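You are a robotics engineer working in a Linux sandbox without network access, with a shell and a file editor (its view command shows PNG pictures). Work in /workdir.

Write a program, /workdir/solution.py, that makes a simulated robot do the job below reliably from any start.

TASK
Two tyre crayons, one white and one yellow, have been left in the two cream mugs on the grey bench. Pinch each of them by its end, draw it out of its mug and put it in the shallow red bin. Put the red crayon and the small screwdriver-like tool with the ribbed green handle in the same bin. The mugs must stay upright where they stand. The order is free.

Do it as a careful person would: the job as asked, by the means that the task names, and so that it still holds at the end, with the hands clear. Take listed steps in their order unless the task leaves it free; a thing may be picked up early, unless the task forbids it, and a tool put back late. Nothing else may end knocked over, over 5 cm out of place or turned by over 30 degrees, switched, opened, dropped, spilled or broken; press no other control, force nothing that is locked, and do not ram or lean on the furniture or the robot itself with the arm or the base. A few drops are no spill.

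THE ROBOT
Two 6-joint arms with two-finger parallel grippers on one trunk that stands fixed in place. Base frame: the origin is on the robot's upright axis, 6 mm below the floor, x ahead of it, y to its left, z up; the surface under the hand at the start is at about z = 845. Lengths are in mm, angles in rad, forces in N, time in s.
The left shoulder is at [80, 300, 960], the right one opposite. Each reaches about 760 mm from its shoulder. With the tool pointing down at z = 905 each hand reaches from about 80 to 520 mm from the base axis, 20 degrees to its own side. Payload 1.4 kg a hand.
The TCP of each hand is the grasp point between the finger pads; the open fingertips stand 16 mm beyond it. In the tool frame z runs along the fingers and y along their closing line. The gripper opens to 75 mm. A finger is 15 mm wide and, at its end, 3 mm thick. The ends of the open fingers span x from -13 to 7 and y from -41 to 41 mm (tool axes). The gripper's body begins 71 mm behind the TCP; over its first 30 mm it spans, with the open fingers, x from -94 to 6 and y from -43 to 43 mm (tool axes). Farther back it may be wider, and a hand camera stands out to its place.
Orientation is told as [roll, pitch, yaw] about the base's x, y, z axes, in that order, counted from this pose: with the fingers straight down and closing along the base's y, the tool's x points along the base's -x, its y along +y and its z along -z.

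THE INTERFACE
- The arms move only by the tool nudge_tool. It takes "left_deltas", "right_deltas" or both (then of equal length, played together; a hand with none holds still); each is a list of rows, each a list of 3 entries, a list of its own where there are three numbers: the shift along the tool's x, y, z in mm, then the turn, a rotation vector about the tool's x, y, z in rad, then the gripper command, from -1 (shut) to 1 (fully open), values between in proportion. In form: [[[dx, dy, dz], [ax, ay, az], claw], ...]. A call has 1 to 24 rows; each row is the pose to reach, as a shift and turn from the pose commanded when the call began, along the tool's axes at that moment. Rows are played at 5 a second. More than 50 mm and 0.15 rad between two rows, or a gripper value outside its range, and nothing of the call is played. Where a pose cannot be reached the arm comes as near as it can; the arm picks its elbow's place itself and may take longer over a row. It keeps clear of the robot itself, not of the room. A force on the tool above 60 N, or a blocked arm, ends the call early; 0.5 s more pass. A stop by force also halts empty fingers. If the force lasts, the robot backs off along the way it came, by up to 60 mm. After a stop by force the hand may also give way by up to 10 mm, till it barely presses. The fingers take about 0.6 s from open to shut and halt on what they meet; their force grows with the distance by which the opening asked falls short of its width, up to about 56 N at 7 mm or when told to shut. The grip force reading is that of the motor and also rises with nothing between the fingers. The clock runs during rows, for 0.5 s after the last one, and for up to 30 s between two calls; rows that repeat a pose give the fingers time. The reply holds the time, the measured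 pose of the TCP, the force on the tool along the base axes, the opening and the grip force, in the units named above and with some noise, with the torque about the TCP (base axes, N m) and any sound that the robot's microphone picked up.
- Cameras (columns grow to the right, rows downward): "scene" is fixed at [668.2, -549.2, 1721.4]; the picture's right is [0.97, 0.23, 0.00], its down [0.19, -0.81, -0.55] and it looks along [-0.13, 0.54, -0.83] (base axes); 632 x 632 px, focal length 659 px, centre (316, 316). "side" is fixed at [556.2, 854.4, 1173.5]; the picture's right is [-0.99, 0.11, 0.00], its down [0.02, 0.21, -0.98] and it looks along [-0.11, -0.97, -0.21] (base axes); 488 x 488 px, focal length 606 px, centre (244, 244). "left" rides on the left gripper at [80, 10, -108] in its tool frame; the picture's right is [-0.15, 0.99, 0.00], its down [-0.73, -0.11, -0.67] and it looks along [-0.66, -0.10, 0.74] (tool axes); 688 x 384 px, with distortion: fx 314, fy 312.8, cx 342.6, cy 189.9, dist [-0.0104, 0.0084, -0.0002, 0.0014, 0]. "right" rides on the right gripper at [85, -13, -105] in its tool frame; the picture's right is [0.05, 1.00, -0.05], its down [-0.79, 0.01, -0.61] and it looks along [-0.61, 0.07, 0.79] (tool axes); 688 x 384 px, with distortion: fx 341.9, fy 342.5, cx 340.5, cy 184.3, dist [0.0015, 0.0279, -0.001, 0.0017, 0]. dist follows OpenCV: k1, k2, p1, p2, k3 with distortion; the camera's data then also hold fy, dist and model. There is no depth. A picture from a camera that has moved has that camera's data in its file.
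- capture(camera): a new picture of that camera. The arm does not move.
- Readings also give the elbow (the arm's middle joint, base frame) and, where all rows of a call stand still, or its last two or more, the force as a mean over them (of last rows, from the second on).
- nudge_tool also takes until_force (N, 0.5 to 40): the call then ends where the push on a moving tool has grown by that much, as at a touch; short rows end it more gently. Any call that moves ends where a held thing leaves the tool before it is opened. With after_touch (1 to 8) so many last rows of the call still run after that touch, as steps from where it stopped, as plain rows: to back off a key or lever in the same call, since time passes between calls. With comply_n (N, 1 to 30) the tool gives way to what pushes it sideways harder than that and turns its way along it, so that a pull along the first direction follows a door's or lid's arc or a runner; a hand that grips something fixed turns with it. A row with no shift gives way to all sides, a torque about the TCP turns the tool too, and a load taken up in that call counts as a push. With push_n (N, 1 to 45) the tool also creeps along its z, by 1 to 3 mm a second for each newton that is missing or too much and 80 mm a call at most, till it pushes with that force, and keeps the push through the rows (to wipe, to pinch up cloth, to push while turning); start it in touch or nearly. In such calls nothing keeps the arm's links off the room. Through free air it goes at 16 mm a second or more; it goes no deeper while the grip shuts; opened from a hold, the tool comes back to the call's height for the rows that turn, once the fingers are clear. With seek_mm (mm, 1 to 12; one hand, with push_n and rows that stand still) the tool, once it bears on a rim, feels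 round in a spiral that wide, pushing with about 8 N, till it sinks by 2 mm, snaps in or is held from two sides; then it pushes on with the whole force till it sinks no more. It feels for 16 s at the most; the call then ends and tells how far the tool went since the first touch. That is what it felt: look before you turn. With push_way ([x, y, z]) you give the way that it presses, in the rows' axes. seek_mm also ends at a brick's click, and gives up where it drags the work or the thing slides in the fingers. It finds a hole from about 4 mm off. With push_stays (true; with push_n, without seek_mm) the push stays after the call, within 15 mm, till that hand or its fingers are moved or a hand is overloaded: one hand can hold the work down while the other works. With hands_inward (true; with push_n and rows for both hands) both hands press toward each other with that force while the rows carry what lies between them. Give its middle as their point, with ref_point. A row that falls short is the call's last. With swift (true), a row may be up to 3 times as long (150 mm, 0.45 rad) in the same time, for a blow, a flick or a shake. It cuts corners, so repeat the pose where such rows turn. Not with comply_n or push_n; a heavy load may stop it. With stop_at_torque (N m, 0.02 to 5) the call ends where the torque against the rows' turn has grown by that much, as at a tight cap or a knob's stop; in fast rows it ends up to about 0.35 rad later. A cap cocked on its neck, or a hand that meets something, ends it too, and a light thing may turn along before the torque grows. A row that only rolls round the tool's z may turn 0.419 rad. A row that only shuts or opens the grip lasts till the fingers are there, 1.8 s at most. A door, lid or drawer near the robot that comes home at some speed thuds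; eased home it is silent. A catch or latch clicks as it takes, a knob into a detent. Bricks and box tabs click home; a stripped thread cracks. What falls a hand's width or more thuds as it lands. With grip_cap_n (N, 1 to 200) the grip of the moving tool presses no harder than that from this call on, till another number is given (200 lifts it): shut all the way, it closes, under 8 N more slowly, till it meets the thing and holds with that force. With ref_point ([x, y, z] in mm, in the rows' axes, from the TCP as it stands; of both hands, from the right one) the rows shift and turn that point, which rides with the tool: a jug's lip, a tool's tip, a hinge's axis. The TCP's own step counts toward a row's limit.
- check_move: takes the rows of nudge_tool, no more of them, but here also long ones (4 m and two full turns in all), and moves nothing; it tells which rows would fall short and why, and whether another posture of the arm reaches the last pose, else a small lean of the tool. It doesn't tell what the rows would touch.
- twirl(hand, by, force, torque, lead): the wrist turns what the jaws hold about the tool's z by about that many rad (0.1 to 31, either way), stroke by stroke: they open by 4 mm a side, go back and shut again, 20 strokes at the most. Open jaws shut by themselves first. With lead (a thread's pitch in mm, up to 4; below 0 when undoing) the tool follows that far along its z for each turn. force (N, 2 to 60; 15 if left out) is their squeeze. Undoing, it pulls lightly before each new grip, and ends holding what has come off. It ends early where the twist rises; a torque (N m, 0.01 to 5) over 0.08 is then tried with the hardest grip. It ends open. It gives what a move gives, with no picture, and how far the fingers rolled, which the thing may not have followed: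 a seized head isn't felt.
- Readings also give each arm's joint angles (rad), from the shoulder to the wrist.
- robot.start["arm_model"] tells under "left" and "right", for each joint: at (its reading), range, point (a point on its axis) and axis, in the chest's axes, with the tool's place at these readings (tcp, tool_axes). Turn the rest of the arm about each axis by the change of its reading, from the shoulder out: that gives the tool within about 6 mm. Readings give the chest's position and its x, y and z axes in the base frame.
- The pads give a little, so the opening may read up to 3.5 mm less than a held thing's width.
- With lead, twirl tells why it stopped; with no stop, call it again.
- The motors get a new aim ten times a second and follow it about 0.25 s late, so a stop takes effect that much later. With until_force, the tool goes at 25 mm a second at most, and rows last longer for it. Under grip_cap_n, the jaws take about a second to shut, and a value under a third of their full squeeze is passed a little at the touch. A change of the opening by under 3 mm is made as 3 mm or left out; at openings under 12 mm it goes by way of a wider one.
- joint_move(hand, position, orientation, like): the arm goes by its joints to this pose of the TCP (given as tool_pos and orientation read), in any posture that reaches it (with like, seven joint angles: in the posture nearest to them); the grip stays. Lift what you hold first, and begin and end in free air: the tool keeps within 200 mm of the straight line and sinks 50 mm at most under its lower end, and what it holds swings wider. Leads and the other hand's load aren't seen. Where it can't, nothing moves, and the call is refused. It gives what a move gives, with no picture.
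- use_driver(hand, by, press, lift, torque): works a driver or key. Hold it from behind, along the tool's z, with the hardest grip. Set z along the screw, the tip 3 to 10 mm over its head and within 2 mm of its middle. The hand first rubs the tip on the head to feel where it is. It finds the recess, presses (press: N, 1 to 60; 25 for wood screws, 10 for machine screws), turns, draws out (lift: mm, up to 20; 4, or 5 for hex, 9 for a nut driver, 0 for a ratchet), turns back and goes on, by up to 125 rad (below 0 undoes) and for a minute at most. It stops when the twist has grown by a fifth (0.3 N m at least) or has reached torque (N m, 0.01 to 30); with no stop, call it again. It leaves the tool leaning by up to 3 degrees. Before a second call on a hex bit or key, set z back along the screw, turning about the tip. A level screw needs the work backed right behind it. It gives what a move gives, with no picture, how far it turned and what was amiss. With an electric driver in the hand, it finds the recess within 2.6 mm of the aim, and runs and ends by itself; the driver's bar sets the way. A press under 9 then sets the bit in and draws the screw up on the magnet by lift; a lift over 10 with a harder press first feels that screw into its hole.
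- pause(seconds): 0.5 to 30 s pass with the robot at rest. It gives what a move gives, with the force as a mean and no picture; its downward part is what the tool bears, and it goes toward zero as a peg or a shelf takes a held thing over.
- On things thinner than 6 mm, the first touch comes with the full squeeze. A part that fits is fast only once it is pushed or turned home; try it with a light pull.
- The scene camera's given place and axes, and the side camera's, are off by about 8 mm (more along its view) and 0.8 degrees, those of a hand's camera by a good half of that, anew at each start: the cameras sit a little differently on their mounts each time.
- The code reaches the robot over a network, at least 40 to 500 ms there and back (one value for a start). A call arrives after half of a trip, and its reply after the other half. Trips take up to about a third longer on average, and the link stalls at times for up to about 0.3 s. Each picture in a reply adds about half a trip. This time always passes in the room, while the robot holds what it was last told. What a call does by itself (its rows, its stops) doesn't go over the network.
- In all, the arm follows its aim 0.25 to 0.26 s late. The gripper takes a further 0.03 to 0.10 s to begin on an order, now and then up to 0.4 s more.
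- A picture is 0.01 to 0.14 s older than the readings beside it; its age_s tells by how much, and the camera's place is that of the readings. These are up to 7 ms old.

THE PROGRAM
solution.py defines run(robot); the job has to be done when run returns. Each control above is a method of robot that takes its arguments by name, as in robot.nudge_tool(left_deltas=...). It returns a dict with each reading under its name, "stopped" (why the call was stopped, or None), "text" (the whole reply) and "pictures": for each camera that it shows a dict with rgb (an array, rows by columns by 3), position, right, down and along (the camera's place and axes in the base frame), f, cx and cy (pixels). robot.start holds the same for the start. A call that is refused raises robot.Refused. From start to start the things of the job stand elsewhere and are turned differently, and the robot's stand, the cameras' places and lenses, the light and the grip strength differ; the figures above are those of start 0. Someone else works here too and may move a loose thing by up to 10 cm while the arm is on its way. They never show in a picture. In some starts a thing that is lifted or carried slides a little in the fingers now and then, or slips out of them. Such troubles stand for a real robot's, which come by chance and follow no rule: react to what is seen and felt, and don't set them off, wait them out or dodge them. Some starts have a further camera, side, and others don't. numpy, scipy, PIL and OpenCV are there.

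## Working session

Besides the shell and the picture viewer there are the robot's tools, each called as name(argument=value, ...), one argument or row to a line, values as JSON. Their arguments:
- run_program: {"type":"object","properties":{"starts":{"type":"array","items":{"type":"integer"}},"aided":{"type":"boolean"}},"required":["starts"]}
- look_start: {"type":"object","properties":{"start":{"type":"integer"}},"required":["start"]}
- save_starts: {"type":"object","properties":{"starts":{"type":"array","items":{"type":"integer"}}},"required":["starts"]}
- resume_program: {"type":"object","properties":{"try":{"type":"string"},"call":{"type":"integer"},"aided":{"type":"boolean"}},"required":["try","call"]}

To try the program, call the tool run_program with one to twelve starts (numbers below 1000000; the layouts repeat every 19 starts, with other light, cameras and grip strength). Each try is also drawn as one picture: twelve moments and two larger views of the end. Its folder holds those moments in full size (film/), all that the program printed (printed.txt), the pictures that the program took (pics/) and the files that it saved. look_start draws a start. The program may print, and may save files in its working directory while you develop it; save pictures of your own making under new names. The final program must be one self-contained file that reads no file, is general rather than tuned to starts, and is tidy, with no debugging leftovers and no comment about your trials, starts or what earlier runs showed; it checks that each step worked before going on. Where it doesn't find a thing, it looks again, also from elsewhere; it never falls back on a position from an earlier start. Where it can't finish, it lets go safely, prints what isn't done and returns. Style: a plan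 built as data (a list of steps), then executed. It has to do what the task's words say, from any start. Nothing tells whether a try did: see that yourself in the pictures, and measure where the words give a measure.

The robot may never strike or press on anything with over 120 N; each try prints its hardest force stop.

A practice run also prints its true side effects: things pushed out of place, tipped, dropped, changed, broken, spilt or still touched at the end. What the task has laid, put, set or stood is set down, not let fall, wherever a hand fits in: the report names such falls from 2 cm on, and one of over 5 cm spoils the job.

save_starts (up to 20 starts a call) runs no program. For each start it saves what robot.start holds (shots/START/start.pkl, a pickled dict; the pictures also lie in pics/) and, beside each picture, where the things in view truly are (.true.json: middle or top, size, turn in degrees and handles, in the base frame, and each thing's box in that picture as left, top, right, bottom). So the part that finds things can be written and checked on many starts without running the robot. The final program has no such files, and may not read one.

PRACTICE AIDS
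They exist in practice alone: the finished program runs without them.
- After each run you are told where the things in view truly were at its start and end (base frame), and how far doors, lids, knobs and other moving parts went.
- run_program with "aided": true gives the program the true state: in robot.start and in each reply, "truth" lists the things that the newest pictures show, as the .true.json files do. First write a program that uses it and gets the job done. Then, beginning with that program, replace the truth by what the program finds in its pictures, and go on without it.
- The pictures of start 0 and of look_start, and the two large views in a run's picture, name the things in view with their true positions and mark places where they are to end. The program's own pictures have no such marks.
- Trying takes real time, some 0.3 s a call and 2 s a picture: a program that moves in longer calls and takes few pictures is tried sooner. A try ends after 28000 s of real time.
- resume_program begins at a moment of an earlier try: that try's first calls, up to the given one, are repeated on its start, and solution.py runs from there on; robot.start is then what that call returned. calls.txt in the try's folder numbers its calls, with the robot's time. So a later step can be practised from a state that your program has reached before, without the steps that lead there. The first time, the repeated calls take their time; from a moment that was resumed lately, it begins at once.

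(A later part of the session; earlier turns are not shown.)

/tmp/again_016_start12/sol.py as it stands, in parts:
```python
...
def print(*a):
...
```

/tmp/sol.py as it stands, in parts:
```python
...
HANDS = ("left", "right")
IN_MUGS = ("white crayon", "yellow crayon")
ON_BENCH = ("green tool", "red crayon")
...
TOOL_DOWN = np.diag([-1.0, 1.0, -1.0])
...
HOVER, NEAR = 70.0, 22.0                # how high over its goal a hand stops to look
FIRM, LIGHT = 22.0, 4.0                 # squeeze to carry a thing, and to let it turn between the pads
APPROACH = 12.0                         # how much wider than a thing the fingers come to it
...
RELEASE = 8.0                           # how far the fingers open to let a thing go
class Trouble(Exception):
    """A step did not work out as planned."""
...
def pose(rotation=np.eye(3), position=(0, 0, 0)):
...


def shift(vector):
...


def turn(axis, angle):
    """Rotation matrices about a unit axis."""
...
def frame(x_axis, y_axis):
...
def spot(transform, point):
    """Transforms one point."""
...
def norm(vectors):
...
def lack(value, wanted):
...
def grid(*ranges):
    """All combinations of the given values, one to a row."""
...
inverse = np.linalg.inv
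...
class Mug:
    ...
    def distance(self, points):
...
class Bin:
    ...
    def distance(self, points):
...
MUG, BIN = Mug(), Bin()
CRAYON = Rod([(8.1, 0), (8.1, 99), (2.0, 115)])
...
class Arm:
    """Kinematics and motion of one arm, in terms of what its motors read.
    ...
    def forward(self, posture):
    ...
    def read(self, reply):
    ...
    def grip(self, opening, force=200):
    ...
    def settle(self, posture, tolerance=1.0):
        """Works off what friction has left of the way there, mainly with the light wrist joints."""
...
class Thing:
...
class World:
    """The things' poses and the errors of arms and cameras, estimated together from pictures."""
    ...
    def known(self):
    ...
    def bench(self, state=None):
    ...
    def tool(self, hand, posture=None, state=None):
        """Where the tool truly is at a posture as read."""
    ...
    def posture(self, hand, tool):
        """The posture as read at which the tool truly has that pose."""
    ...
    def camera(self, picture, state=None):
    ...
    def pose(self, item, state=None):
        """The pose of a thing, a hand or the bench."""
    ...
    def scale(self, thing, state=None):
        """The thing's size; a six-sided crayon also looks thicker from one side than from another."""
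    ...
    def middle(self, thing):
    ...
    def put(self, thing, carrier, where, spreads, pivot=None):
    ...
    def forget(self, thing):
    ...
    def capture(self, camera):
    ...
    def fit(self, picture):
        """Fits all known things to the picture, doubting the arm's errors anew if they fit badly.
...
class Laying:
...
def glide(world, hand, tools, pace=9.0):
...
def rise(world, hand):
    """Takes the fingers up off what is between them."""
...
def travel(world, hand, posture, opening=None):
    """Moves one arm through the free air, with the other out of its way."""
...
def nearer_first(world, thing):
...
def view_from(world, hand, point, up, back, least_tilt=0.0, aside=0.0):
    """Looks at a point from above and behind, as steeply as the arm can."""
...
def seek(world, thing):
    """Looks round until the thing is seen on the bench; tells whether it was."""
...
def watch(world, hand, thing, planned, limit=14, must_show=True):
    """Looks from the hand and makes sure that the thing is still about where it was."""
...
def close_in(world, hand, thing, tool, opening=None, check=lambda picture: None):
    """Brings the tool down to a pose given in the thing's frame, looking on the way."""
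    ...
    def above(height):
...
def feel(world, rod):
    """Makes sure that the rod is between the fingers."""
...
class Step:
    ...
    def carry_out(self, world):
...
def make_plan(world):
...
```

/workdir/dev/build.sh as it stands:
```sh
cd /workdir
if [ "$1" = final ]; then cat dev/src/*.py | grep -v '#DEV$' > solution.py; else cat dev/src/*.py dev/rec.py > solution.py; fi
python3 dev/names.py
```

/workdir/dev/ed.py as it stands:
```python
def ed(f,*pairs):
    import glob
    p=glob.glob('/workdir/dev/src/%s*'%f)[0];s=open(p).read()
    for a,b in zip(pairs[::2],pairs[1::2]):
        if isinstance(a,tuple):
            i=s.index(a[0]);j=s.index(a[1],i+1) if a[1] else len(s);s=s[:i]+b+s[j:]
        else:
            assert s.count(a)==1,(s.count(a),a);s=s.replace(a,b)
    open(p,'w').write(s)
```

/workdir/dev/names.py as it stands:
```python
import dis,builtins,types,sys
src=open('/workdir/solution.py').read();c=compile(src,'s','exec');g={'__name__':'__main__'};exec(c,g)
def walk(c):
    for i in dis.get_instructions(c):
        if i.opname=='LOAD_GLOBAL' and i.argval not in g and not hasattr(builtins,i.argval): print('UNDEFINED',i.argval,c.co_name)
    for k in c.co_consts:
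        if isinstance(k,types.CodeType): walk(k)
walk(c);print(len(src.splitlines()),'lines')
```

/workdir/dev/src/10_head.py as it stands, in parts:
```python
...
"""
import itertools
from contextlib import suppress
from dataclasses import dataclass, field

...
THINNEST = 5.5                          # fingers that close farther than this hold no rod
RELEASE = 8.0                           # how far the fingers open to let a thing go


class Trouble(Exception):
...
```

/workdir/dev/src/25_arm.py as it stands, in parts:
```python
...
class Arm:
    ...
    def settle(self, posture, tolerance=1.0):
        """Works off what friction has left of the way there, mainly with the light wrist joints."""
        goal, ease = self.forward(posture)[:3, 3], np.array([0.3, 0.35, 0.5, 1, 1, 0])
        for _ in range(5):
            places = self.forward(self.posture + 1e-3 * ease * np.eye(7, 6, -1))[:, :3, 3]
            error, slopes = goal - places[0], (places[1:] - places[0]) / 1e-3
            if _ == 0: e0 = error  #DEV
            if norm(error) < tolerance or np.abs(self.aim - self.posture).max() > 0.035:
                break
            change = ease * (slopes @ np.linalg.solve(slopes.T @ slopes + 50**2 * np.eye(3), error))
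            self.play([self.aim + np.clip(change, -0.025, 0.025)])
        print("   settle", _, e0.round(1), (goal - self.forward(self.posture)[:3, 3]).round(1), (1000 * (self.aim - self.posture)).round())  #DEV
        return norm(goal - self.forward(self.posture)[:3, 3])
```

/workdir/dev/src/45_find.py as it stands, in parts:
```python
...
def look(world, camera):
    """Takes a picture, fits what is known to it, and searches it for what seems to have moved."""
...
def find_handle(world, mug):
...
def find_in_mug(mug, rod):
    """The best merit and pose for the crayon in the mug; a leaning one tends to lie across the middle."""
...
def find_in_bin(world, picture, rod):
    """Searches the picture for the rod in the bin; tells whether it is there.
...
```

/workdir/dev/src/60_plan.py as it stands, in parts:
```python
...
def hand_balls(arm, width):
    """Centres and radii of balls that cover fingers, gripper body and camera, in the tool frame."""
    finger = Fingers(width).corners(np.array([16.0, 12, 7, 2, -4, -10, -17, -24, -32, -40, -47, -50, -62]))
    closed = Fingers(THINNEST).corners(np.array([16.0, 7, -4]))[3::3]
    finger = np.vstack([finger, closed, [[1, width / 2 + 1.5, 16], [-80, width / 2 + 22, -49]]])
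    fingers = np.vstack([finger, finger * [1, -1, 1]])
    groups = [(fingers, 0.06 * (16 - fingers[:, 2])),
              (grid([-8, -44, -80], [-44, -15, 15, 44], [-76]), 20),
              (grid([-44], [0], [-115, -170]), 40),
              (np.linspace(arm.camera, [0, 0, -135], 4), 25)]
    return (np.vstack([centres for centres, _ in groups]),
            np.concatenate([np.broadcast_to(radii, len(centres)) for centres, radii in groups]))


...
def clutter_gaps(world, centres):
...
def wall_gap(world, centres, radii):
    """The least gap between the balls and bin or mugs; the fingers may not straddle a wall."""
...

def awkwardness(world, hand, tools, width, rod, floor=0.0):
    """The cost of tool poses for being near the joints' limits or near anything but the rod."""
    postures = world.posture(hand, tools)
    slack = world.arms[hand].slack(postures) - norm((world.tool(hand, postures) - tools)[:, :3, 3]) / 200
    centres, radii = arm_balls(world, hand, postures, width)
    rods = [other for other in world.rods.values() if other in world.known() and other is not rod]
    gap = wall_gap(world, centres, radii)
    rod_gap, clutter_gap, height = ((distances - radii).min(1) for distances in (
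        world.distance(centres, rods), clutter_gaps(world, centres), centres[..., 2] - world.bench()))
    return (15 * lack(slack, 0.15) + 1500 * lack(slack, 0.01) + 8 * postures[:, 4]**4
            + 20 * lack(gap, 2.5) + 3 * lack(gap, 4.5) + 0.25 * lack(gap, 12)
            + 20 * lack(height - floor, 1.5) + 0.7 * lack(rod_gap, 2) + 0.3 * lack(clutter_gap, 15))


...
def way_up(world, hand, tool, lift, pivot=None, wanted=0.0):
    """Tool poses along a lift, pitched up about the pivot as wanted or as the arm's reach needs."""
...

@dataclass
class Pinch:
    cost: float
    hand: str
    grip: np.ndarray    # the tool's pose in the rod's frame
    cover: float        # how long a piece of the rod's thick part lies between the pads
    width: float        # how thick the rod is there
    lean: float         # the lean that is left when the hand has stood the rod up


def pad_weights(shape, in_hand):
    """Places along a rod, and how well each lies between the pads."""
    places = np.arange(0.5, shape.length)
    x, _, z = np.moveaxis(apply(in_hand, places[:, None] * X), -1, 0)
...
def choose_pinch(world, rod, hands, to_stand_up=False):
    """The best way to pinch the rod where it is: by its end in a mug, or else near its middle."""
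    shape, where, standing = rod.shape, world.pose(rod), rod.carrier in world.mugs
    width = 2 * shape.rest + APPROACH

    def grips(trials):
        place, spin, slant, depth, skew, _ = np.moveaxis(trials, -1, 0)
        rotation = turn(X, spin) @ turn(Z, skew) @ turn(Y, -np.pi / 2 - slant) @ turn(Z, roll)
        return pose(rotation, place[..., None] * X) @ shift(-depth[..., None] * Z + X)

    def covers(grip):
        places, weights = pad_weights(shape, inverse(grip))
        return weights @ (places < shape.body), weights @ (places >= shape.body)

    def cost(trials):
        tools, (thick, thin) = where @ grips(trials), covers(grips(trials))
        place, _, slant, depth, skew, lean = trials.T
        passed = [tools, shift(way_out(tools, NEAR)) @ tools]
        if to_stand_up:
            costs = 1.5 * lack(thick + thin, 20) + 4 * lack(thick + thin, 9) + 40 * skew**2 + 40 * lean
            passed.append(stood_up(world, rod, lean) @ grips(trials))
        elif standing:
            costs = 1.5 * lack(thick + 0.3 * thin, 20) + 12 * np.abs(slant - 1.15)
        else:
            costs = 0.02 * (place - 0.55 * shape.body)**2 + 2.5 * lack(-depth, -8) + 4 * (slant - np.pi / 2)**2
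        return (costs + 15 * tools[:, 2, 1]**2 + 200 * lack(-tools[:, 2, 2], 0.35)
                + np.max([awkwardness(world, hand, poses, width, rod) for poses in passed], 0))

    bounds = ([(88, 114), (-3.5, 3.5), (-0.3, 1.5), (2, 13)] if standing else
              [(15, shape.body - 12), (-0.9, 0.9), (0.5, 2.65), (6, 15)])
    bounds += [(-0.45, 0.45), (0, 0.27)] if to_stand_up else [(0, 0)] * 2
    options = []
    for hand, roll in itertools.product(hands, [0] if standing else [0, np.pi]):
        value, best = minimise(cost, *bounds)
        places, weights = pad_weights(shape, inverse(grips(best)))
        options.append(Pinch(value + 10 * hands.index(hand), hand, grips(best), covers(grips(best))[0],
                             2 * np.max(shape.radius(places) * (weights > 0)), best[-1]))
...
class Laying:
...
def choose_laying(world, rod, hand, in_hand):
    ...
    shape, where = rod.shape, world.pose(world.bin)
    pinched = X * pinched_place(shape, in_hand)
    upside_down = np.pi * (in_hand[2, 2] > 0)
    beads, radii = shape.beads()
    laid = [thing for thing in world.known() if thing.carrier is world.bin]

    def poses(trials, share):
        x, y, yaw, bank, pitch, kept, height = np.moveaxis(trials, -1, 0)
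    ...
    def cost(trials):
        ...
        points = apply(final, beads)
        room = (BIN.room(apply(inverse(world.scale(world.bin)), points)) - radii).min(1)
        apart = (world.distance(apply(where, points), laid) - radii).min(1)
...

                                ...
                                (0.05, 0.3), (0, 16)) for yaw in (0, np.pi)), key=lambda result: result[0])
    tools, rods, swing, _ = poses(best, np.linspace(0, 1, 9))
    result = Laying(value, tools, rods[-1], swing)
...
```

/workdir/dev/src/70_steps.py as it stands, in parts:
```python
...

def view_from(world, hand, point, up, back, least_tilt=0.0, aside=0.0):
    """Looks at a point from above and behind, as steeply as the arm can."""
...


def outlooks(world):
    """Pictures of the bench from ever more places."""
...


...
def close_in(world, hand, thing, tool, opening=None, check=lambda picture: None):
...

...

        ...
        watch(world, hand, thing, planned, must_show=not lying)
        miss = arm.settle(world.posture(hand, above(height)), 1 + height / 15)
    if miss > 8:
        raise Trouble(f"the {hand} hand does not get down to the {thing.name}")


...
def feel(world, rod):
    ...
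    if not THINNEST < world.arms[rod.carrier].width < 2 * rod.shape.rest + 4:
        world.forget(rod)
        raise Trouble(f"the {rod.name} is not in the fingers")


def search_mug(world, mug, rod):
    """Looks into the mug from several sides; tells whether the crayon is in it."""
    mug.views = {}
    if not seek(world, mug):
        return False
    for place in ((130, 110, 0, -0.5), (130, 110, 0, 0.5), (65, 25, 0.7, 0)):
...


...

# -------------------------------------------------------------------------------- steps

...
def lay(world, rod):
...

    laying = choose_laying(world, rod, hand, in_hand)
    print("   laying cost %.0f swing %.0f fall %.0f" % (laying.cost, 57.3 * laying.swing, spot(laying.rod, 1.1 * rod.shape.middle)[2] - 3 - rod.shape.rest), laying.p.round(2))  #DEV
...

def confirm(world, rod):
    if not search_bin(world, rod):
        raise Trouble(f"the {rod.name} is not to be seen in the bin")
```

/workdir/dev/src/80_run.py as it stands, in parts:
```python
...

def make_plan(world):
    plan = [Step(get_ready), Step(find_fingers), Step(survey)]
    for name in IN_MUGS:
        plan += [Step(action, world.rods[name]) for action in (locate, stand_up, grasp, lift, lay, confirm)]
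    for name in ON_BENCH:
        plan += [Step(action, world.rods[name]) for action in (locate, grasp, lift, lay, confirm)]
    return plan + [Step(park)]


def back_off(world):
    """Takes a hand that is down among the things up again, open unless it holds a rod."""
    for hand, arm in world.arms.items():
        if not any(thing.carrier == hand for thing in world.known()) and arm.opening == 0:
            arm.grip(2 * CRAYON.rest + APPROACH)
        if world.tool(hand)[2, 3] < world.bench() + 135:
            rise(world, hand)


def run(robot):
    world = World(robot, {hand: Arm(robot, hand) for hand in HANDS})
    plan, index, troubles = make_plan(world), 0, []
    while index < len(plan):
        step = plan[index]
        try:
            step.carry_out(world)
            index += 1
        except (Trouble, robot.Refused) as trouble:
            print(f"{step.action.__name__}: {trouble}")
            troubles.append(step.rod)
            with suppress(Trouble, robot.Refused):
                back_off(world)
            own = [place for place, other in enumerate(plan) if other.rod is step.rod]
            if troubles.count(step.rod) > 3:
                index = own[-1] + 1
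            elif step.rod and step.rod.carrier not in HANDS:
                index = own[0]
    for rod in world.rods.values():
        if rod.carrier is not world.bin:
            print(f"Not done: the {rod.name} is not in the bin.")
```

```bash
cd /workdir/dev && python3 - <<'E'
from ed import ed
ed('60','-4]))[3::3]','-4]))',
'''    """Centres and radii of balls that cover fingers, gripper body and camera, in the tool frame."""''','''    """Centres and radii of balls that cover the fingers, open and closed, the gripper body and its camera."""''',
'''+ 40 * skew**2 + 40 * lean
''','''+ 40 * skew**2 + 25 * lean
''',
'(0, 0.27)] if to_stand_up','(0, 0.33)] if to_stand_up',
'''def awkwardness(world, hand, tools, width, rod, floor=0.0):''','''def awkwardness(world, hand, tools, width, rod=None, floor=0.0, margin=0.0):''',
'''    gap = wall_gap(world, centres, radii)
    rod_gap''','''    gap = wall_gap(world, centres, radii) - margin
    rod_gap''',
'''        return (costs + 15 * tools[:, 2, 1]**2 + 200 * lack(-tools[:, 2, 2], 0.35)
                + np.max([awkwardness(world, hand, poses, width, rod) for poses in passed], 0))
''','''        return (costs + 15 * tools[:, 2, 1]**2 + 200 * lack(-tools[:, 2, 2], 0.35)
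                + np.max([awkwardness(world, hand, poses, width, rod, margin=margin) for poses in passed], 0))
''',
'''    width = 2 * shape.rest + APPROACH

''','''    width, margin = 2 * shape.rest + APPROACH, 1.5 * (standing and not to_stand_up)

''',
('@dataclass\nclass Laying','    pinched = X *'),'''@dataclass
class Laying:
    cost: float
    site: Thing         # the bin, or a free place of its size
    tools: np.ndarray   # tool poses in the site's frame, from the first touch to letting go
    swing: float        # how far the rod turns between the pads meanwhile


def choose_laying(world, rod, site):
    """The best way to lay the held rod down flat: one end touches, then the other follows."""
    shape, hand, where = rod.shape, rod.carrier, world.pose(site)
    in_hand = inverse(world.tool(hand)) @ world.pose(rod)
''',
'if thing.carrier is world.bin]\n\n    def poses','if thing.carrier is site]\n\n    def poses',
'world.scale(world.bin)), points','world.scale(site)), points',
('    tools, rods, swing, _ = poses(best',None),'''    tools, _, swing, _ = poses(best, np.linspace(0, 1, 9))
    print("   laying cost %.0f swing %.0f fall %.0f" % (value, 57.3 * swing, spot(poses(best, 1)[1], 1.1 * shape.middle)[2] - 3 - shape.rest), best.round(2))  #DEV
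    return Laying(value, site, tools, swing)


''')
ed('70',('def view_from(','def outlooks'),'''def view_from(world, hand, point, place, tilt=0.0, aside=0.0):
    """Looks at a point, with the tool tilted about so far and the point at that place in its frame."""
    heading = turn(Z, np.arctan2(*(point - world.arms[hand].base)[1::-1]) + aside)
    tilts, opening = np.arange(0, 1.5, 0.05), 40
    tools = pose(heading @ turn(Y, -tilts) @ TOOL_DOWN, point) @ inverse(shift(place))
    best = np.argmin(awkwardness(world, hand, tools, opening, margin=20) + 10 * np.abs(tilts - tilt))
    print("   view", hand, place, "tilt %.2f awk %.0f" % (tilts[best], awkwardness(world, hand, tools, opening, margin=20)[best]))  #DEV
    travel(world, hand, world.posture(hand, tools[best]), opening)
    return look(world, hand)


''',
'''        miss = arm.settle(world.posture(hand, above(height)), 1 + height / 15)
    if miss > 8:
''','''        arm.settle(world.posture(hand, above(height)), 1 + height / 15)
    leeway = [8, 8, 8 if opening else 22]       # a held rod may come to rest on another one
    if norm((world.tool(hand) - above(0))[:3, 3] / leeway) > 1:
''',
('def search_mug(','# -------------------------------------------------------------------------------- steps'),'''def let_go(world, rod, laying):
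    """Lowers the rod's raised end, opens the fingers and takes them away."""
    hand, arm = rod.carrier, world.arms[rod.carrier]
    feel(world, rod)
    world.forget(rod)
    if laying.swing:
        tools = world.pose(laying.site) @ laying.tools
        with suppress(Trouble):
            arm.grip(0, LIGHT)
            glide(world, hand, tools, 6)
            arm.settle(world.posture(hand, tools[-1]), 3)
        print("   width", arm.width)  #DEV
        world.capture(hand)  #DEV
    arm.grip(2 * rod.shape.rest + RELEASE)
    rise(world, hand)


def search_mug(world, mug, rod):
    """Looks into the mug from several sides; tells whether the crayon is in it."""
    mug.views = {}
    if not seek(world, mug):
        return False
    for view in (((-30, 0, 170), 0.2, -0.5), ((-30, 0, 170), 0.2, 0.5), ((15, 0, 70), 0.7, 0)):
        view_from(world, nearer_first(world, mug)[0], spot(world.pose(mug), MUG.height * Z), *view)
    if len(mug.views) < 3:
        raise Trouble("a mug is not to be seen where it was")
    find_handle(world, mug)
    merit, where = find_in_mug(mug, rod)
    print("   in mug", rod.name, "merit %.0f lean %.0f" % (merit, 57.3 * np.arccos(where[2, 0])), "foot r %.0f" % norm(where[:2, 3]), len(mug.views))  #DEV
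    if merit < 30:
        return False
    sway = 0.01 if where[2, 0] > 0.999 else 0.05
    world.put(rod, mug, world.pose(mug) @ where, [0.7, 1.2, 1.2, 0, sway, sway], CRAYON.body)
    for picture in list(mug.views):
        world.fit(picture)
    print("   EST", (spot(world.pose(rod), 57.5 * X) - world.pose(mug)[:3, 3])[:2].round(), "yaw %.0f" % (57.3 * np.arctan2(*world.pose(rod)[1::-1, 0])), "@%.0f" % world.pose(mug)[1, 3])  #DEV
    return True


def bin_views(world):
    """Pictures of the bin from ever more places."""
    if seek(world, world.bin):
        yield list(world.bin.views)[-1]
        for hand, aside in itertools.product(nearer_first(world, world.bin), (-0.4, 0.4)):
            yield view_from(world, hand, world.middle(world.bin), (-60, 0, 170), 0, aside)


def search_bin(world, rod):
    """Tells whether the rod is in the bin, and notes where the others there lie now."""
    laid = [thing for thing in world.known() if thing.carrier is world.bin]
    for picture in bin_views(world):
        if picture in world.bin.views:
            laid = [other for other in laid if not find_in_bin(world, picture, other)]
            if find_in_bin(world, picture, rod):
                return True
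    return False


''',
'''        world.forget(rod)
        world.capture(hand)  #DEV
        glide(world, hand, tools[:2], 5)
        watch(world, hand, mug, world.pose(mug), 5)
        glide(world, hand, tools[2:], 5)
''','''        world.forget(rod)
        width, stand = arm.width, world.pose(mug)
        for part in np.array_split(tools, 4):
            glide(world, hand, part, 5)
            watch(world, hand, mug, stand, 6)
            print("   width", arm.width)  #DEV
            if abs(arm.width - width) > 2.5:
                raise Trouble(f"the {rod.name} has shifted in the fingers")
''',
('    laying = choose_laying(world, rod, hand, in_hand)','def confirm'),'''    laying = choose_laying(world, rod, world.bin)
    if laying.cost > 150:
        set_aside(world, rod)
        raise Trouble(f"the {hand} hand cannot lay the {rod.name} in the bin as it holds it")
    close_in(world, hand, world.bin, laying.tools[0], check=check_hold)
    let_go(world, rod, laying)


def set_aside(world, rod):
    """Lays the held rod on a free part of the bench, where the hand nearer to the bin gets at it."""
    hand, others = rod.carrier, [thing for thing in world.known() if thing is not rod]
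    places = grid(np.arange(420, 540, 20), np.arange(-240, 241, 20), [world.bench() + 10])
    patches = places[:, None] + grid([-50, 0, 50], [-50, 0, 50], [0])
    room = np.minimum(world.distance(patches, others), clutter_gaps(world, patches)).min(1)
    wanted = [420, np.copysign(60, world.middle(world.bin)[1]), 0]
    place = places[np.argmax(room - 0.1 * norm(places * (X + Y) - wanted))] * (X + Y)
    sites = [Thing("free place", BIN, "grey", None, pose(turn(Z, yaw), place)) for yaw in (0, np.pi / 2)]
    laying = min((choose_laying(world, rod, site) for site in sites), key=lambda option: option.cost)
    way_down = way_up(world, hand, world.pose(laying.site) @ laying.tools[0], HOVER * Z)[::-1]
    travel(world, hand, world.posture(hand, way_down[0]))
    glide(world, hand, way_down)
    let_go(world, rod, laying)


''',
'''        raise Trouble(f"the {rod.name} is not to be seen in the bin")
''','''        raise Trouble(f"the {rod.name} is not to be seen in the bin")


def review(world):
    """Makes sure that both mugs still stand."""
    if not all(seek(world, mug) for mug in world.mugs):
        raise Trouble("a mug is not to be seen standing on the bench")
''')
ed('25','''        return norm(goal - self.forward(self.posture)[:3, 3])
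''','')
ed('80',('def make_plan','def run'),'''def make_plan(world):
    plan = [Step(get_ready), Step(find_fingers), Step(survey)]
    for name in IN_MUGS:
        plan += [Step(action, world.rods[name]) for action in (locate, stand_up, grasp, lift, lay, confirm)]
    for name in ON_BENCH:
        plan += [Step(action, world.rods[name]) for action in (locate, grasp, lift, lay, confirm)]
    return plan + [Step(review), Step(park)]


def back_off(world):
    """Takes a hand that is down among the things up again, open unless it carries a rod."""
    for rod in world.rods.values():
        if rod.carrier in HANDS:
            world.arms[rod.carrier].read(world.robot.pause(seconds=0.5))
            with suppress(Trouble):
                feel(world, rod)
    for hand, arm in world.arms.items():
        if not any(thing.carrier == hand for thing in world.known()) and arm.opening == 0:
            arm.grip(2 * CRAYON.rest + APPROACH)
        if world.tool(hand)[2, 3] < world.bench() + 135:
            rise(world, hand)


''',
('def run',None),'''def run(robot):
    world = World(robot, {hand: Arm(robot, hand) for hand in HANDS})
    plan, index, failures = make_plan(world), 0, Counter()
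    while index < len(plan):
        step = plan[index]
        try:
            step.carry_out(world)
            index += 1
        except (Trouble, robot.Refused) as trouble:
            print(f"{step.action.__name__}: {trouble}")
            own = [place for place, other in enumerate(plan) if other is step or step.rod and other.rod is step.rod]
            failures[own[0]] += 1
            with suppress(Trouble, robot.Refused):
                back_off(world)
            held = step.rod and step.rod.carrier in HANDS
            if failures[own[0]] >= ATTEMPTS:
                index = own[-1] + 1
                if held:
                    with suppress(Trouble, robot.Refused):
                        set_aside(world, step.rod)
            elif not held:
                index = own[0]
    for rod in world.rods.values():
        if rod.carrier is not world.bin:
            print(f"Not done: the {rod.name} is not in the bin.")
''')
ed('10','import itertools\n','import itertools\nfrom collections import Counter\n','''to let a thing go
''','''to let a thing go
ATTEMPTS = 7                            # how often the steps for one thing may fail
''')
E
cd .. && sh dev/build.sh
```

```text
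1649 lines
```

run_program(
  starts=[38,39,40,41,42,43],
  aided=true,
)

```text
start 38: the program ran to its end; ended at 615 s after 383 calls; force stops 0; side effects: none; picture: runs/017_start38/film.png
truly, at the start (base frame, mm): tyre crayon middle [516.0, 230.0, 854.0], turned -119.0 degrees; parts bin middle [660.0, 54.0, 870.0], turned -5.0 degrees; tyre crayon middle [605.0, 175.0, 909.0], turned -60.0 degrees; valve core driver middle [716.0, -286.0, 856.0], turned -143.0 degrees; tyre crayon middle [692.0, -117.0, 908.0], turned -101.0 degrees; mug middle [612.0, 189.0, 893.0], turned 10.0 degrees; mug middle [677.0, -110.0, 893.0], turned -160.0 degrees; funnel middle [407.0, -516.0, 908.0], turned 63.0 degrees; brake disc middle [542.0, 530.0, 868.0], turned -106.0 degrees; motor oil bottle middle [657.0, -576.0, 957.0], turned 102.0 degrees; oil filter middle [786.0, 210.0, 892.0], turned -91.0 degrees; lid middle [657.0, -576.0, 1061.0], turned 102.0 degrees
truly, at the end (base frame, mm): tyre crayon middle [681.0, 93.0, 856.0], turned 175.0 degrees; parts bin middle [660.0, 54.0, 870.0], turned -5.0 degrees; tyre crayon middle [683.0, 35.0, 856.0], turned -151.0 degrees; valve core driver middle [392.0, 56.0, 856.0], turned -87.0 degrees; tyre crayon middle [632.0, 63.0, 863.0], turned -48.0 degrees; mug middle [612.0, 189.0, 893.0], turned 10.0 degrees; mug middle [678.0, -109.0, 893.0], turned -159.0 degrees; funnel middle [407.0, -516.0, 908.0], turned 63.0 degrees; brake disc middle [542.0, 530.0, 868.0], turned -106.0 degrees
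grasp: the right arm cannot reach that far
grasp: the right arm cannot reach that far
lift: the right arm was stopped: stopped in row 7 (right hand): the held thing left the tool; the commanded pose is now the measured one
lay: the red bin is not to be seen where it was
lay: the red bin is not to be seen where it was
lay: the red bin is not to be seen where it was
lay: the red bin is not to be seen where it was
Not done: the green tool is not in the bin.

start 39: the program ran to its end; ended at 490 s after 254 calls; force stops 0; side effects: none; picture: runs/017_start39/film.png
truly, at the start (base frame, mm): tyre crayon middle [474.0, 386.0, 844.0], turned -35.0 degrees; parts bin middle [489.0, 111.0, 860.0], turned -166.0 degrees; tyre crayon middle [528.0, 244.0, 900.0], turned -147.0 degrees; valve core driver middle [523.0, -215.0, 847.0], turned 70.0 degrees; tyre crayon middle [504.0, -11.0, 895.0], turned -76.0 degrees; mug middle [515.0, 259.0, 883.0], turned 163.0 degrees; mug middle [492.0, -17.0, 883.0], turned -140.0 degrees; funnel middle [525.0, -443.0, 898.0], turned 44.0 degrees; oil filter middle [626.0, -137.0, 882.0], turned -92.0 degrees; motor oil bottle middle [638.0, -460.0, 947.0], turned 96.0 degrees; brake disc middle [574.0, 624.0, 859.0], turned -98.0 degrees; lid middle [638.0, -460.0, 1051.0], turned 96.0 degrees; shop rag middle [506.0, -650.0, 837.0], its own corners [[625.0, -708.0, 837.0], [625.0, -706.0, 838.0], [386.0, -699.0, 838.0], [385.0, -701.0, 837.0]], 51% lying open; oil filter middle [644.0, -1.0, 882.0], turned -52.0 degrees; oil can middle [775.0, -390.0, 929.0], turned -46.0 degrees; oil filter middle [643.0, 350.0, 882.0], turned -107.0 degrees
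truly, at the end (base frame, mm): tyre crayon middle [493.0, 133.0, 846.0], turned 13.0 degrees; parts bin middle [491.0, 109.0, 860.0], turned -166.0 degrees; tyre crayon middle [476.0, 148.0, 846.0], turned 14.0 degrees; valve core driver middle [494.0, 81.0, 849.0], turned 2.0 degrees; tyre crayon middle [509.0, 103.0, 846.0], turned 174.0 degrees; mug middle [515.0, 259.0, 883.0], turned 163.0 degrees; mug middle [492.0, -17.0, 883.0], turned -140.0 degrees; funnel middle [525.0, -443.0, 898.0], turned 44.0 degrees; lid middle [638.0, -460.0, 1051.0], turned 96.0 degrees; oil filter middle [643.0, 350.0, 882.0], turned -107.0 degrees; motor oil bottle middle [638.0, -460.0, 947.0], turned 96.0 degrees; oil filter middle [626.0, -137.0, 882.0], turned -92.0 degrees
stand_up: the left mug is not to be seen where it was
stand_up: the left mug is not to be seen where it was
stand_up: the left mug is not to be seen where it was
stand_up: the left mug is not to be seen where it was
stand_up: the left mug is not to be seen where it was

start 40: the program ran to its end; ended at 628 s after 327 calls; force stops 0; side effects: none; picture: runs/017_start40/film.png
truly, at the start (base frame, mm): tyre crayon middle [521.0, 208.0, 841.0], turned -174.0 degrees; parts bin middle [670.0, -19.0, 856.0], turned -82.0 degrees; tyre crayon middle [481.0, 64.0, 891.0], turned -128.0 degrees; valve core driver middle [399.0, -269.0, 843.0], turned 179.0 degrees; tyre crayon middle [610.0, -257.0, 897.0], turned 49.0 degrees; mug middle [495.0, 54.0, 880.0], turned -52.0 degrees; mug middle [615.0, -234.0, 880.0], turned 49.0 degrees; funnel middle [410.0, -560.0, 895.0], turned 142.0 degrees; motor oil bottle middle [567.0, -560.0, 944.0], turned 71.0 degrees; brake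 disc middle [647.0, 536.0, 855.0], turned -75.0 degrees; oil can middle [708.0, -476.0, 925.0], turned -141.0 degrees; lid middle [567.0, -560.0, 1048.0], turned 71.0 degrees; oil filter middle [818.0, -311.0, 879.0], turned -47.0 degrees; oil filter middle [815.0, 226.0, 879.0], turned -132.0 degrees; shop rag middle [430.0, -736.0, 834.0], its own corners [[546.0, -801.0, 833.0], [546.0, -798.0, 835.0], [308.0, -777.0, 835.0], [307.0, -779.0, 833.0]], 51% lying open; oil filter middle [830.0, -208.0, 879.0], turned -140.0 degrees
truly, at the end (base frame, mm): tyre crayon middle [660.0, -17.0, 842.0], turned 81.0 degrees; parts bin middle [670.0, -19.0, 856.0], turned -83.0 degrees; tyre crayon middle [702.0, -18.0, 842.0], turned -92.0 degrees; valve core driver middle [680.0, -21.0, 845.0], turned 79.0 degrees; tyre crayon middle [634.0, -15.0, 842.0], turned -91.0 degrees; mug middle [493.0, 59.0, 880.0], turned -50.0 degrees; mug middle [615.0, -234.0, 880.0], turned 49.0 degrees; funnel middle [410.0, -560.0, 895.0], turned 142.0 degrees; lid middle [567.0, -560.0, 1048.0], turned 71.0 degrees; motor oil bottle middle [567.0, -560.0, 944.0], turned 71.0 degrees

start 41: the program ran to its end; ended at 487 s after 301 calls; force stops 0; side effects: none; picture: runs/017_start41/film.png
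truly, at the start (base frame, mm): tyre crayon middle [542.0, 252.0, 851.0], turned -133.0 degrees; parts bin middle [465.0, 38.0, 867.0], turned 99.0 degrees; tyre crayon middle [659.0, 161.0, 901.0], turned -178.0 degrees; valve core driver middle [548.0, -351.0, 853.0], turned -6.0 degrees; tyre crayon middle [479.0, -168.0, 901.0], turned 116.0 degrees; mug middle [665.0, 143.0, 890.0], turned -86.0 degrees; mug middle [492.0, -158.0, 890.0], turned 52.0 degrees; funnel middle [415.0, -481.0, 905.0], turned 69.0 degrees; brake disc middle [580.0, 520.0, 865.0], turned -47.0 degrees; motor oil bottle middle [605.0, -515.0, 954.0], turned 36.0 degrees; lid middle [605.0, -515.0, 1058.0], turned 36.0 degrees; oil filter middle [775.0, -167.0, 889.0], turned -133.0 degrees; shop rag middle [452.0, -706.0, 844.0], its own corners [[568.0, -773.0, 843.0], [567.0, -771.0, 845.0], [330.0, -746.0, 845.0], [328.0, -748.0, 843.0]], 51% lying open; oil can middle [798.0, -466.0, 935.0], turned -128.0 degrees; oil filter middle [827.0, -303.0, 889.0], turned -95.0 degrees
truly, at the end (base frame, mm): tyre crayon middle [454.0, 34.0, 853.0], turned 95.0 degrees; parts bin middle [465.0, 38.0, 867.0], turned 99.0 degrees; tyre crayon middle [498.0, 49.0, 853.0], turned -81.0 degrees; valve core driver middle [479.0, 34.0, 855.0], turned 88.0 degrees; tyre crayon middle [424.0, 41.0, 853.0], turned -83.0 degrees; mug middle [681.0, 139.0, 890.0], turned -92.0 degrees; mug middle [499.0, -157.0, 890.0], turned 49.0 degrees; funnel middle [415.0, -481.0, 905.0], turned 69.0 degrees; lid middle [607.0, -515.0, 1058.0], turned 32.0 degrees; motor oil bottle middle [607.0, -515.0, 954.0], turned 32.0 degrees; brake disc middle [580.0, 520.0, 865.0], turned -47.0 degrees
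stand_up: the fingers did not close on the white crayon
grasp: the green tool has moved

start 42: the program ran to its end; ended at 467 s after 293 calls; force stops 0; side effects: none; picture: runs/017_start42/film.png
truly, at the start (base frame, mm): tyre crayon middle [509.0, 271.0, 842.0], turned 174.0 degrees; parts bin middle [577.0, 0.0, 857.0], turned -178.0 degrees; tyre crayon middle [466.0, 221.0, 896.0], turned 139.0 degrees; valve core driver middle [484.0, -241.0, 844.0], turned -155.0 degrees; tyre crayon middle [655.0, -163.0, 897.0], turned 24.0 degrees; mug middle [468.0, 191.0, 881.0], turned -102.0 degrees; mug middle [644.0, -189.0, 881.0], turned -84.0 degrees; funnel middle [516.0, -507.0, 896.0], turned 65.0 degrees; oil filter middle [733.0, -287.0, 880.0], turned -128.0 degrees; brake disc middle [589.0, 495.0, 856.0], turned -149.0 degrees; motor oil bottle middle [591.0, -614.0, 945.0], turned 72.0 degrees; lid middle [591.0, -614.0, 1049.0], turned 72.0 degrees; oil can middle [732.0, -531.0, 926.0], turned -74.0 degrees; oil filter middle [800.0, -163.0, 880.0], turned -124.0 degrees
truly, at the end (base frame, mm): tyre crayon middle [582.0, -5.0, 844.0], turned -161.0 degrees; parts bin middle [573.0, 2.0, 857.0], turned -176.0 degrees; tyre crayon middle [581.0, -27.0, 844.0], turned 14.0 degrees; valve core driver middle [560.0, 16.0, 846.0], turned 12.0 degrees; tyre crayon middle [572.0, 38.0, 844.0], turned 0.0 degrees; mug middle [469.0, 192.0, 881.0], turned -103.0 degrees; mug middle [644.0, -188.0, 881.0], turned -84.0 degrees; funnel middle [516.0, -507.0, 896.0], turned 65.0 degrees; brake disc middle [589.0, 495.0, 856.0], turned -149.0 degrees; lid middle [591.0, -614.0, 1049.0], turned 72.0 degrees
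lay: the left hand does not get down to the red bin
lay: the left hand does not get down to the red bin

start 43: the program ran to its end; ended at 393 s after 209 calls; force stops 0; side effects: none; picture: runs/017_start43/film.png
truly, at the start (base frame, mm): tyre crayon middle [401.0, 256.0, 839.0], turned 93.0 degrees; parts bin middle [416.0, 41.0, 854.0], turned 152.0 degrees; tyre crayon middle [549.0, 210.0, 895.0], turned 101.0 degrees; valve core driver middle [403.0, -195.0, 841.0], turned -161.0 degrees; tyre crayon middle [572.0, -109.0, 894.0], turned 30.0 degrees; mug middle [572.0, 209.0, 878.0], turned 42.0 degrees; mug middle [566.0, -141.0, 878.0], turned -79.0 degrees; funnel middle [457.0, -480.0, 893.0], turned 45.0 degrees; brake disc middle [583.0, 509.0, 853.0], turned -87.0 degrees; motor oil bottle middle [659.0, -464.0, 942.0], turned 147.0 degrees; oil can middle [778.0, -365.0, 923.0], turned -115.0 degrees; shop rag middle [544.0, -681.0, 832.0], its own corners [[666.0, -733.0, 831.0], [666.0, -730.0, 833.0], [427.0, -734.0, 833.0], [426.0, -737.0, 831.0]], 51% lying open
truly, at the end (base frame, mm): tyre crayon middle [427.0, 44.0, 842.0], turned -22.0 degrees; parts bin middle [416.0, 41.0, 854.0], turned 152.0 degrees; tyre crayon middle [429.0, 71.0, 841.0], turned -31.0 degrees; valve core driver middle [412.0, 29.0, 843.0], turned 150.0 degrees; tyre crayon middle [406.0, 9.0, 841.0], turned 144.0 degrees; mug middle [572.0, 209.0, 878.0], turned 42.0 degrees; mug middle [566.0, -141.0, 878.0], turned -79.0 degrees; funnel middle [457.0, -480.0, 893.0], turned 45.0 degrees; lid middle [659.0, -464.0, 1046.0], turned 147.0 degrees; brake disc middle [583.0, 509.0, 853.0], turned -87.0 degrees; motor oil bottle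 middle [659.0, -464.0, 942.0], turned 147.0 degrees
```

```bash
cd /workdir && G='^(?!.*(view|in bin|fingers|HELD))' python3 dev/tr.py 017_start38; python3 dev/tr.py 017_start38 | grep view | head -12
```

```text
42 in mug white crayon merit 64 lean 23 foot r 10 4
42 EST [ 9 -10] yaw -59 @173 true mid [ 12 -11] foot 6 top 121 tilt 70 yaw -60
42 pinch white crayon left cost 6 cover 2 tilt 37 bank 4 [103.56 0.13 1.05 10.72 -0.04 0 ]
54 width 16.2 expected 16.2
56 width 16.2
58 width 16.2
60 width 16.2
62 width 16.2
63 width 16.2
75 in mug white crayon merit 57 lean 0 foot r 0 4
75 EST [-0 0] yaw 154 @173 true mid [2 0] foot 7 top 122 tilt 90 yaw 75
75 pinch white crayon left cost 3 cover 16 tilt 60 bank -0 [90.41 -0.52 1.04 5.43 0 0 ]
90 width 14.3 expected 16.2
91 laying cost 33 swing 19 fall 13 [15.54 -2.05 3.94 0.63 -0.6 0.26 0 ]
94 held 0.85 [-0.78 -0.16 0.33 0 0.01 0 ] 14.3
105 width 14.6
118 in mug yellow crayon merit 53 lean 25 foot r 12 4
118 EST [ -2 -13] yaw -104 @-117 true mid [ -3 -13] foot 7 top 119 tilt 90 yaw -101
118 pinch yellow crayon right cost 12 cover 1 tilt 70 bank -7 [106.83 2.67 0.84 8.96 0.33 0 ]
131 width 12.9 expected 16.2
133 width 12.9
135 width 12.9
137 width 12.9
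139 width 12.9
145 width 12.9
157 in mug yellow crayon merit 43 lean 32 foot r 24 4
157 EST [-5 -2] yaw -169 @-118 true mid [-5 -2] foot 7 top 113 tilt 123 yaw -168
157 pinch yellow crayon right cost 31 cover 0 tilt 69 bank 5 [114 3.29 0.62 7.04 -0.23 0.23]
172 width 9.5 expected 14.3
174 width 9.0
176 width 9.0
178 width 9.0
180 width 9.0
182 width 9.0
194 in mug yellow crayon merit 49 lean 21 foot r 7 4
194 EST [-18 -1] yaw -126 @-116 true mid [-20 0] foot 6 top 122 tilt 106 yaw -122
194 pinch yellow crayon right cost 6 cover 2 tilt 69 bank 2 [104.95 -3.2 0.86 8.97 0.09 0.04]
209 width 15.7 expected 16.2
211 width 15.7
213 width 15.7
215 width 15.7
217 width 15.7
219 width 15.7
231 in mug yellow crayon merit 69 lean 0 foot r 0 4
231 EST [0 0] yaw 154 @-116 true mid [-2 0] foot 7 top 122 tilt 90 yaw -115
231 pinch yellow crayon right cost 3 cover 15 tilt 59 bank -0 [90.49 -3.08 1.03 5.69 0 0 ]
250 width 14.3 expected 16.2
251 laying cost 53 swing 37 fall 15 [-23.63 -0.76 -0.78 0.73 -0.95 0.3 0 ]
253 held 1.0 [-1.07 0.02 -0.33 -0 -0 -0 ] 14.3
265 width 14.6
271 pinch green tool right cost 23 cover 9 tilt 50 bank -6 [44.38 0.1 0.71 14.72 0 0 ]
278 grasp: the right arm cannot reach that far
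281 pinch green tool right cost 25 cover 9 tilt 50 bank -6 [46.79 0.11 0.71 15 0 0 ]
288 grasp: the right arm cannot reach that far
291 pinch green tool right cost 26 cover 9 tilt 50 bank -6 [50.33 0.11 0.71 15 0 0 ]
304 width 20.2 expected 21.4
305 ASTRAY stopped in row 7 (right hand): the held thing left the tool; the commanded pose is now the measured one []
306 lift: the right arm was stopped: stopped in row 7 (right hand): the held thing left the tool; the commanded pose is now the measured one
311 pinch green tool right cost 24 cover 9 tilt 50 bank -8 [45.19 0.14 0.7 14.68 0 0 ]
322 width 20.4 expected 21.4
323 laying cost 33 swing 0 fall 15 [-9.69 22.85 3.32 -0.41 0.08 0.24 13.08]
325 lay: the red bin is not to be seen where it was
327 laying cost 33 swing 0 fall 15 [-9.68 22.89 3.32 -0.41 0.08 0.26 13.1 ]
329 lay: the red bin is not to be seen where it was
331 laying cost 33 swing 0 fall 15 [-9.67 22.96 3.32 -0.41 0.08 0.21 13.11]
333 lay: the red bin is not to be seen where it was
335 laying cost 33 swing 0 fall 15 [-9.67 22.88 3.32 -0.41 0.08 0.16 13.07]
337 lay: the red bin is not to be seen where it was
339 laying cost 4 swing 0 fall 0 [ 0.1 -31.3 3.14 -0.17 -0.01 0.05 0.02]
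339 laying cost 4 swing 0 fall 0 [ 0.63 31.3 3.14 0.16 -0 0.19 0 ]
345 pinch red crayon left cost 9 cover 25 tilt 33 bank 0 [58.41 0 1 10.51 0 0 ]
356 width 14.0 expected 16.2
357 laying cost 55 swing 17 fall 15 [ 4.87 -2.05 3.96 0.63 -0.6 0.3 0 ]
359 held 0 [0 0 0 0 0 0] 14.0
375 width 14.6
383 Not done: the green tool is not in the bin.
36 view left (-30, 0, 170) tilt 0.55 awk 183
38 view left (-30, 0, 170) tilt 0.55 awk 183
40 view left (15, 0, 70) tilt 0.70 awk 183
69 view left (-30, 0, 170) tilt 0.55 awk 183
71 view left (-30, 0, 170) tilt 0.55 awk 183
73 view left (15, 0, 70) tilt 0.70 awk 183
112 view right (-30, 0, 170) tilt 0.80 awk 183
114 view right (-30, 0, 170) tilt 0.80 awk 183
116 view right (15, 0, 70) tilt 0.85 awk 183
151 view right (-30, 0, 170) tilt 0.80 awk 183
153 view right (-30, 0, 170) tilt 0.80 awk 183
155 view right (15, 0, 70) tilt 0.85 awk 183
```

```bash
cd /workdir && G='^(?!.*(view|in bin|fingers l|fingers r|HELD|held))' python3 dev/tr.py 017_start41; cat dev/pic.py
```

```text
42 in mug white crayon merit 37 lean 32 foot r 24 4
42 EST [-5 -0] yaw -178 @151 true mid [-5 -1] foot 5 top 113 tilt 61 yaw -178
42 pinch white crayon left cost 28 cover 0 tilt 70 bank -5 [113.99 -3.34 0.62 7.66 0.24 0.08]
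54 width 0.0 expected 13.5
55 stand_up: the fingers did not close on the white crayon
58 !!! mug moved [16 -1 0]
58 rediscovered left mug in scene [686 150 886]
64 in mug white crayon merit 34 lean 33 foot r 25 4
64 EST [-5 -4] yaw 177 @150 true mid [-5 -5] foot 7 top 111 tilt 90 yaw 178
64 pinch white crayon left cost 29 cover 0 tilt 69 bank -5 [113.95 -3.28 0.6 7.54 0.17 0.15]
79 width 11.6 expected 13.5
81 width 10.4
83 width 10.4
85 width 10.2
87 width 10.2
93 width 10.2
94 !!! mug moved [ 0 -3 0]
105 in mug white crayon merit 46 lean 0 foot r 14 4
105 EST [ -9 -10] yaw 155 @147 true mid [-10 -10] foot 7 top 122 tilt 90 yaw -67
105 pinch white crayon left cost 10 cover 12 tilt 49 bank -0 [94.51 1.85 0.86 9.15 0 0 ]
121 width 15.5 expected 16.2
122 laying cost 24 swing 46 fall 4 [ 5.96 -30.89 3.07 0.13 -0.88 0.07 0 ]
138 width 14.6
150 in mug yellow crayon merit 61 lean 35 foot r 28 4
150 EST [-2 4] yaw 116 @-182 true mid [-1 5] foot 5 top 113 tilt 61 yaw 116
150 pinch yellow crayon right cost 39 cover 0 tilt 22 bank -4 [110.54 0.27 0.2 12.14 0.25 0 ]
162 width 10.9 expected 11.2
164 !!! mug moved [7 1 0]
164 width 10.4
166 width 9.0
168 width 9.0
170 width 9.0
171 width 9.0
186 in mug yellow crayon merit 79 lean 0 foot r 14 4
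186 EST [ 6 11] yaw 121 @-181 true mid [ 6 12] foot 7 top 122 tilt 90 yaw 30
186 pinch yellow crayon right cost 3 cover 17 tilt 62 bank -0 [89.08 -0.17 1.09 6.79 0 0 ]
205 width 16.2 expected 16.2
206 laying cost 19 swing 0 fall 12 [ 7.56 27.9 3.24 -0.04 -0.24 0.29 0 ]
224 pinch green tool right cost 1 cover 13 tilt 10 bank 0 [36.44 -0 1.75 8.29 0 0 ]
228 rediscovered green tool in right [ 516 -466 849]
228 grasp: the green tool has moved
231 pinch green tool right cost 12 cover 14 tilt 12 bank 0 [37.45 0 1.78 8 0 0 ]
249 width 19.7 expected 21.4
250 laying cost 10 swing 0 fall 3 [-2.1 -4.7 0 -0.16 0.1 0.3 0.23]
267 pinch red crayon left cost 6 cover 12 tilt 8 bank -0 [55.97 0 1.43 10.51 0 0 ]
280 width 14.1 expected 16.2
281 laying cost 15 swing 0 fall 0 [ 1.57 13.61 -0.05 0.02 -0 0.12 0 ]
"""pic.py COLS SCALE run:idx,idx ... : montage of logged captures (overlay if there is one)"""
import sys,pickle,os,cv2,numpy as np
sys.path.insert(0,'/workdir/dev')
from mont import mont
ims=[];crop=os.environ.get('CROP')
for a in sys.argv[3:]:
    d,ix=a.split(':');d='/workdir/runs/'+d;L=pickle.load(open(d+'/log.pkl','rb'))
    for e in ix.split(','):
        lo,hi=map(int,e.split('-')) if '-' in e else (int(e),int(e))
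        for i in range(lo,min(hi+1,len(L))):
            k,kw,r=L[i]
            if k!='capture': continue
            f=d+'/ov_%03d.jpg'%i;im=cv2.imread(f) if os.path.exists(f) else r['pictures'][kw['camera']]['rgb'][...,::-1].copy()
            if kw['camera']=='scene': im=cv2.copyMakeBorder(im[150:534],0,0,28,28,0)
            if crop: im=im[:290,170:520].copy()
            cv2.putText(im,d[-3:]+':'+str(i),(4,im.shape[0]-8),0,.7,(0,255,255),2);ims.append(im)
            if os.environ.get('TR'): print(i,[(t['name'][:4],t['centre'],t['foot_top_z']) for t in r['truth'] if t['name']=='tyre crayon' and t['centre'][2]>870])
mont(ims,int(sys.argv[1]),'/workdir/dev/a.png',scale=float(sys.argv[2]))
```

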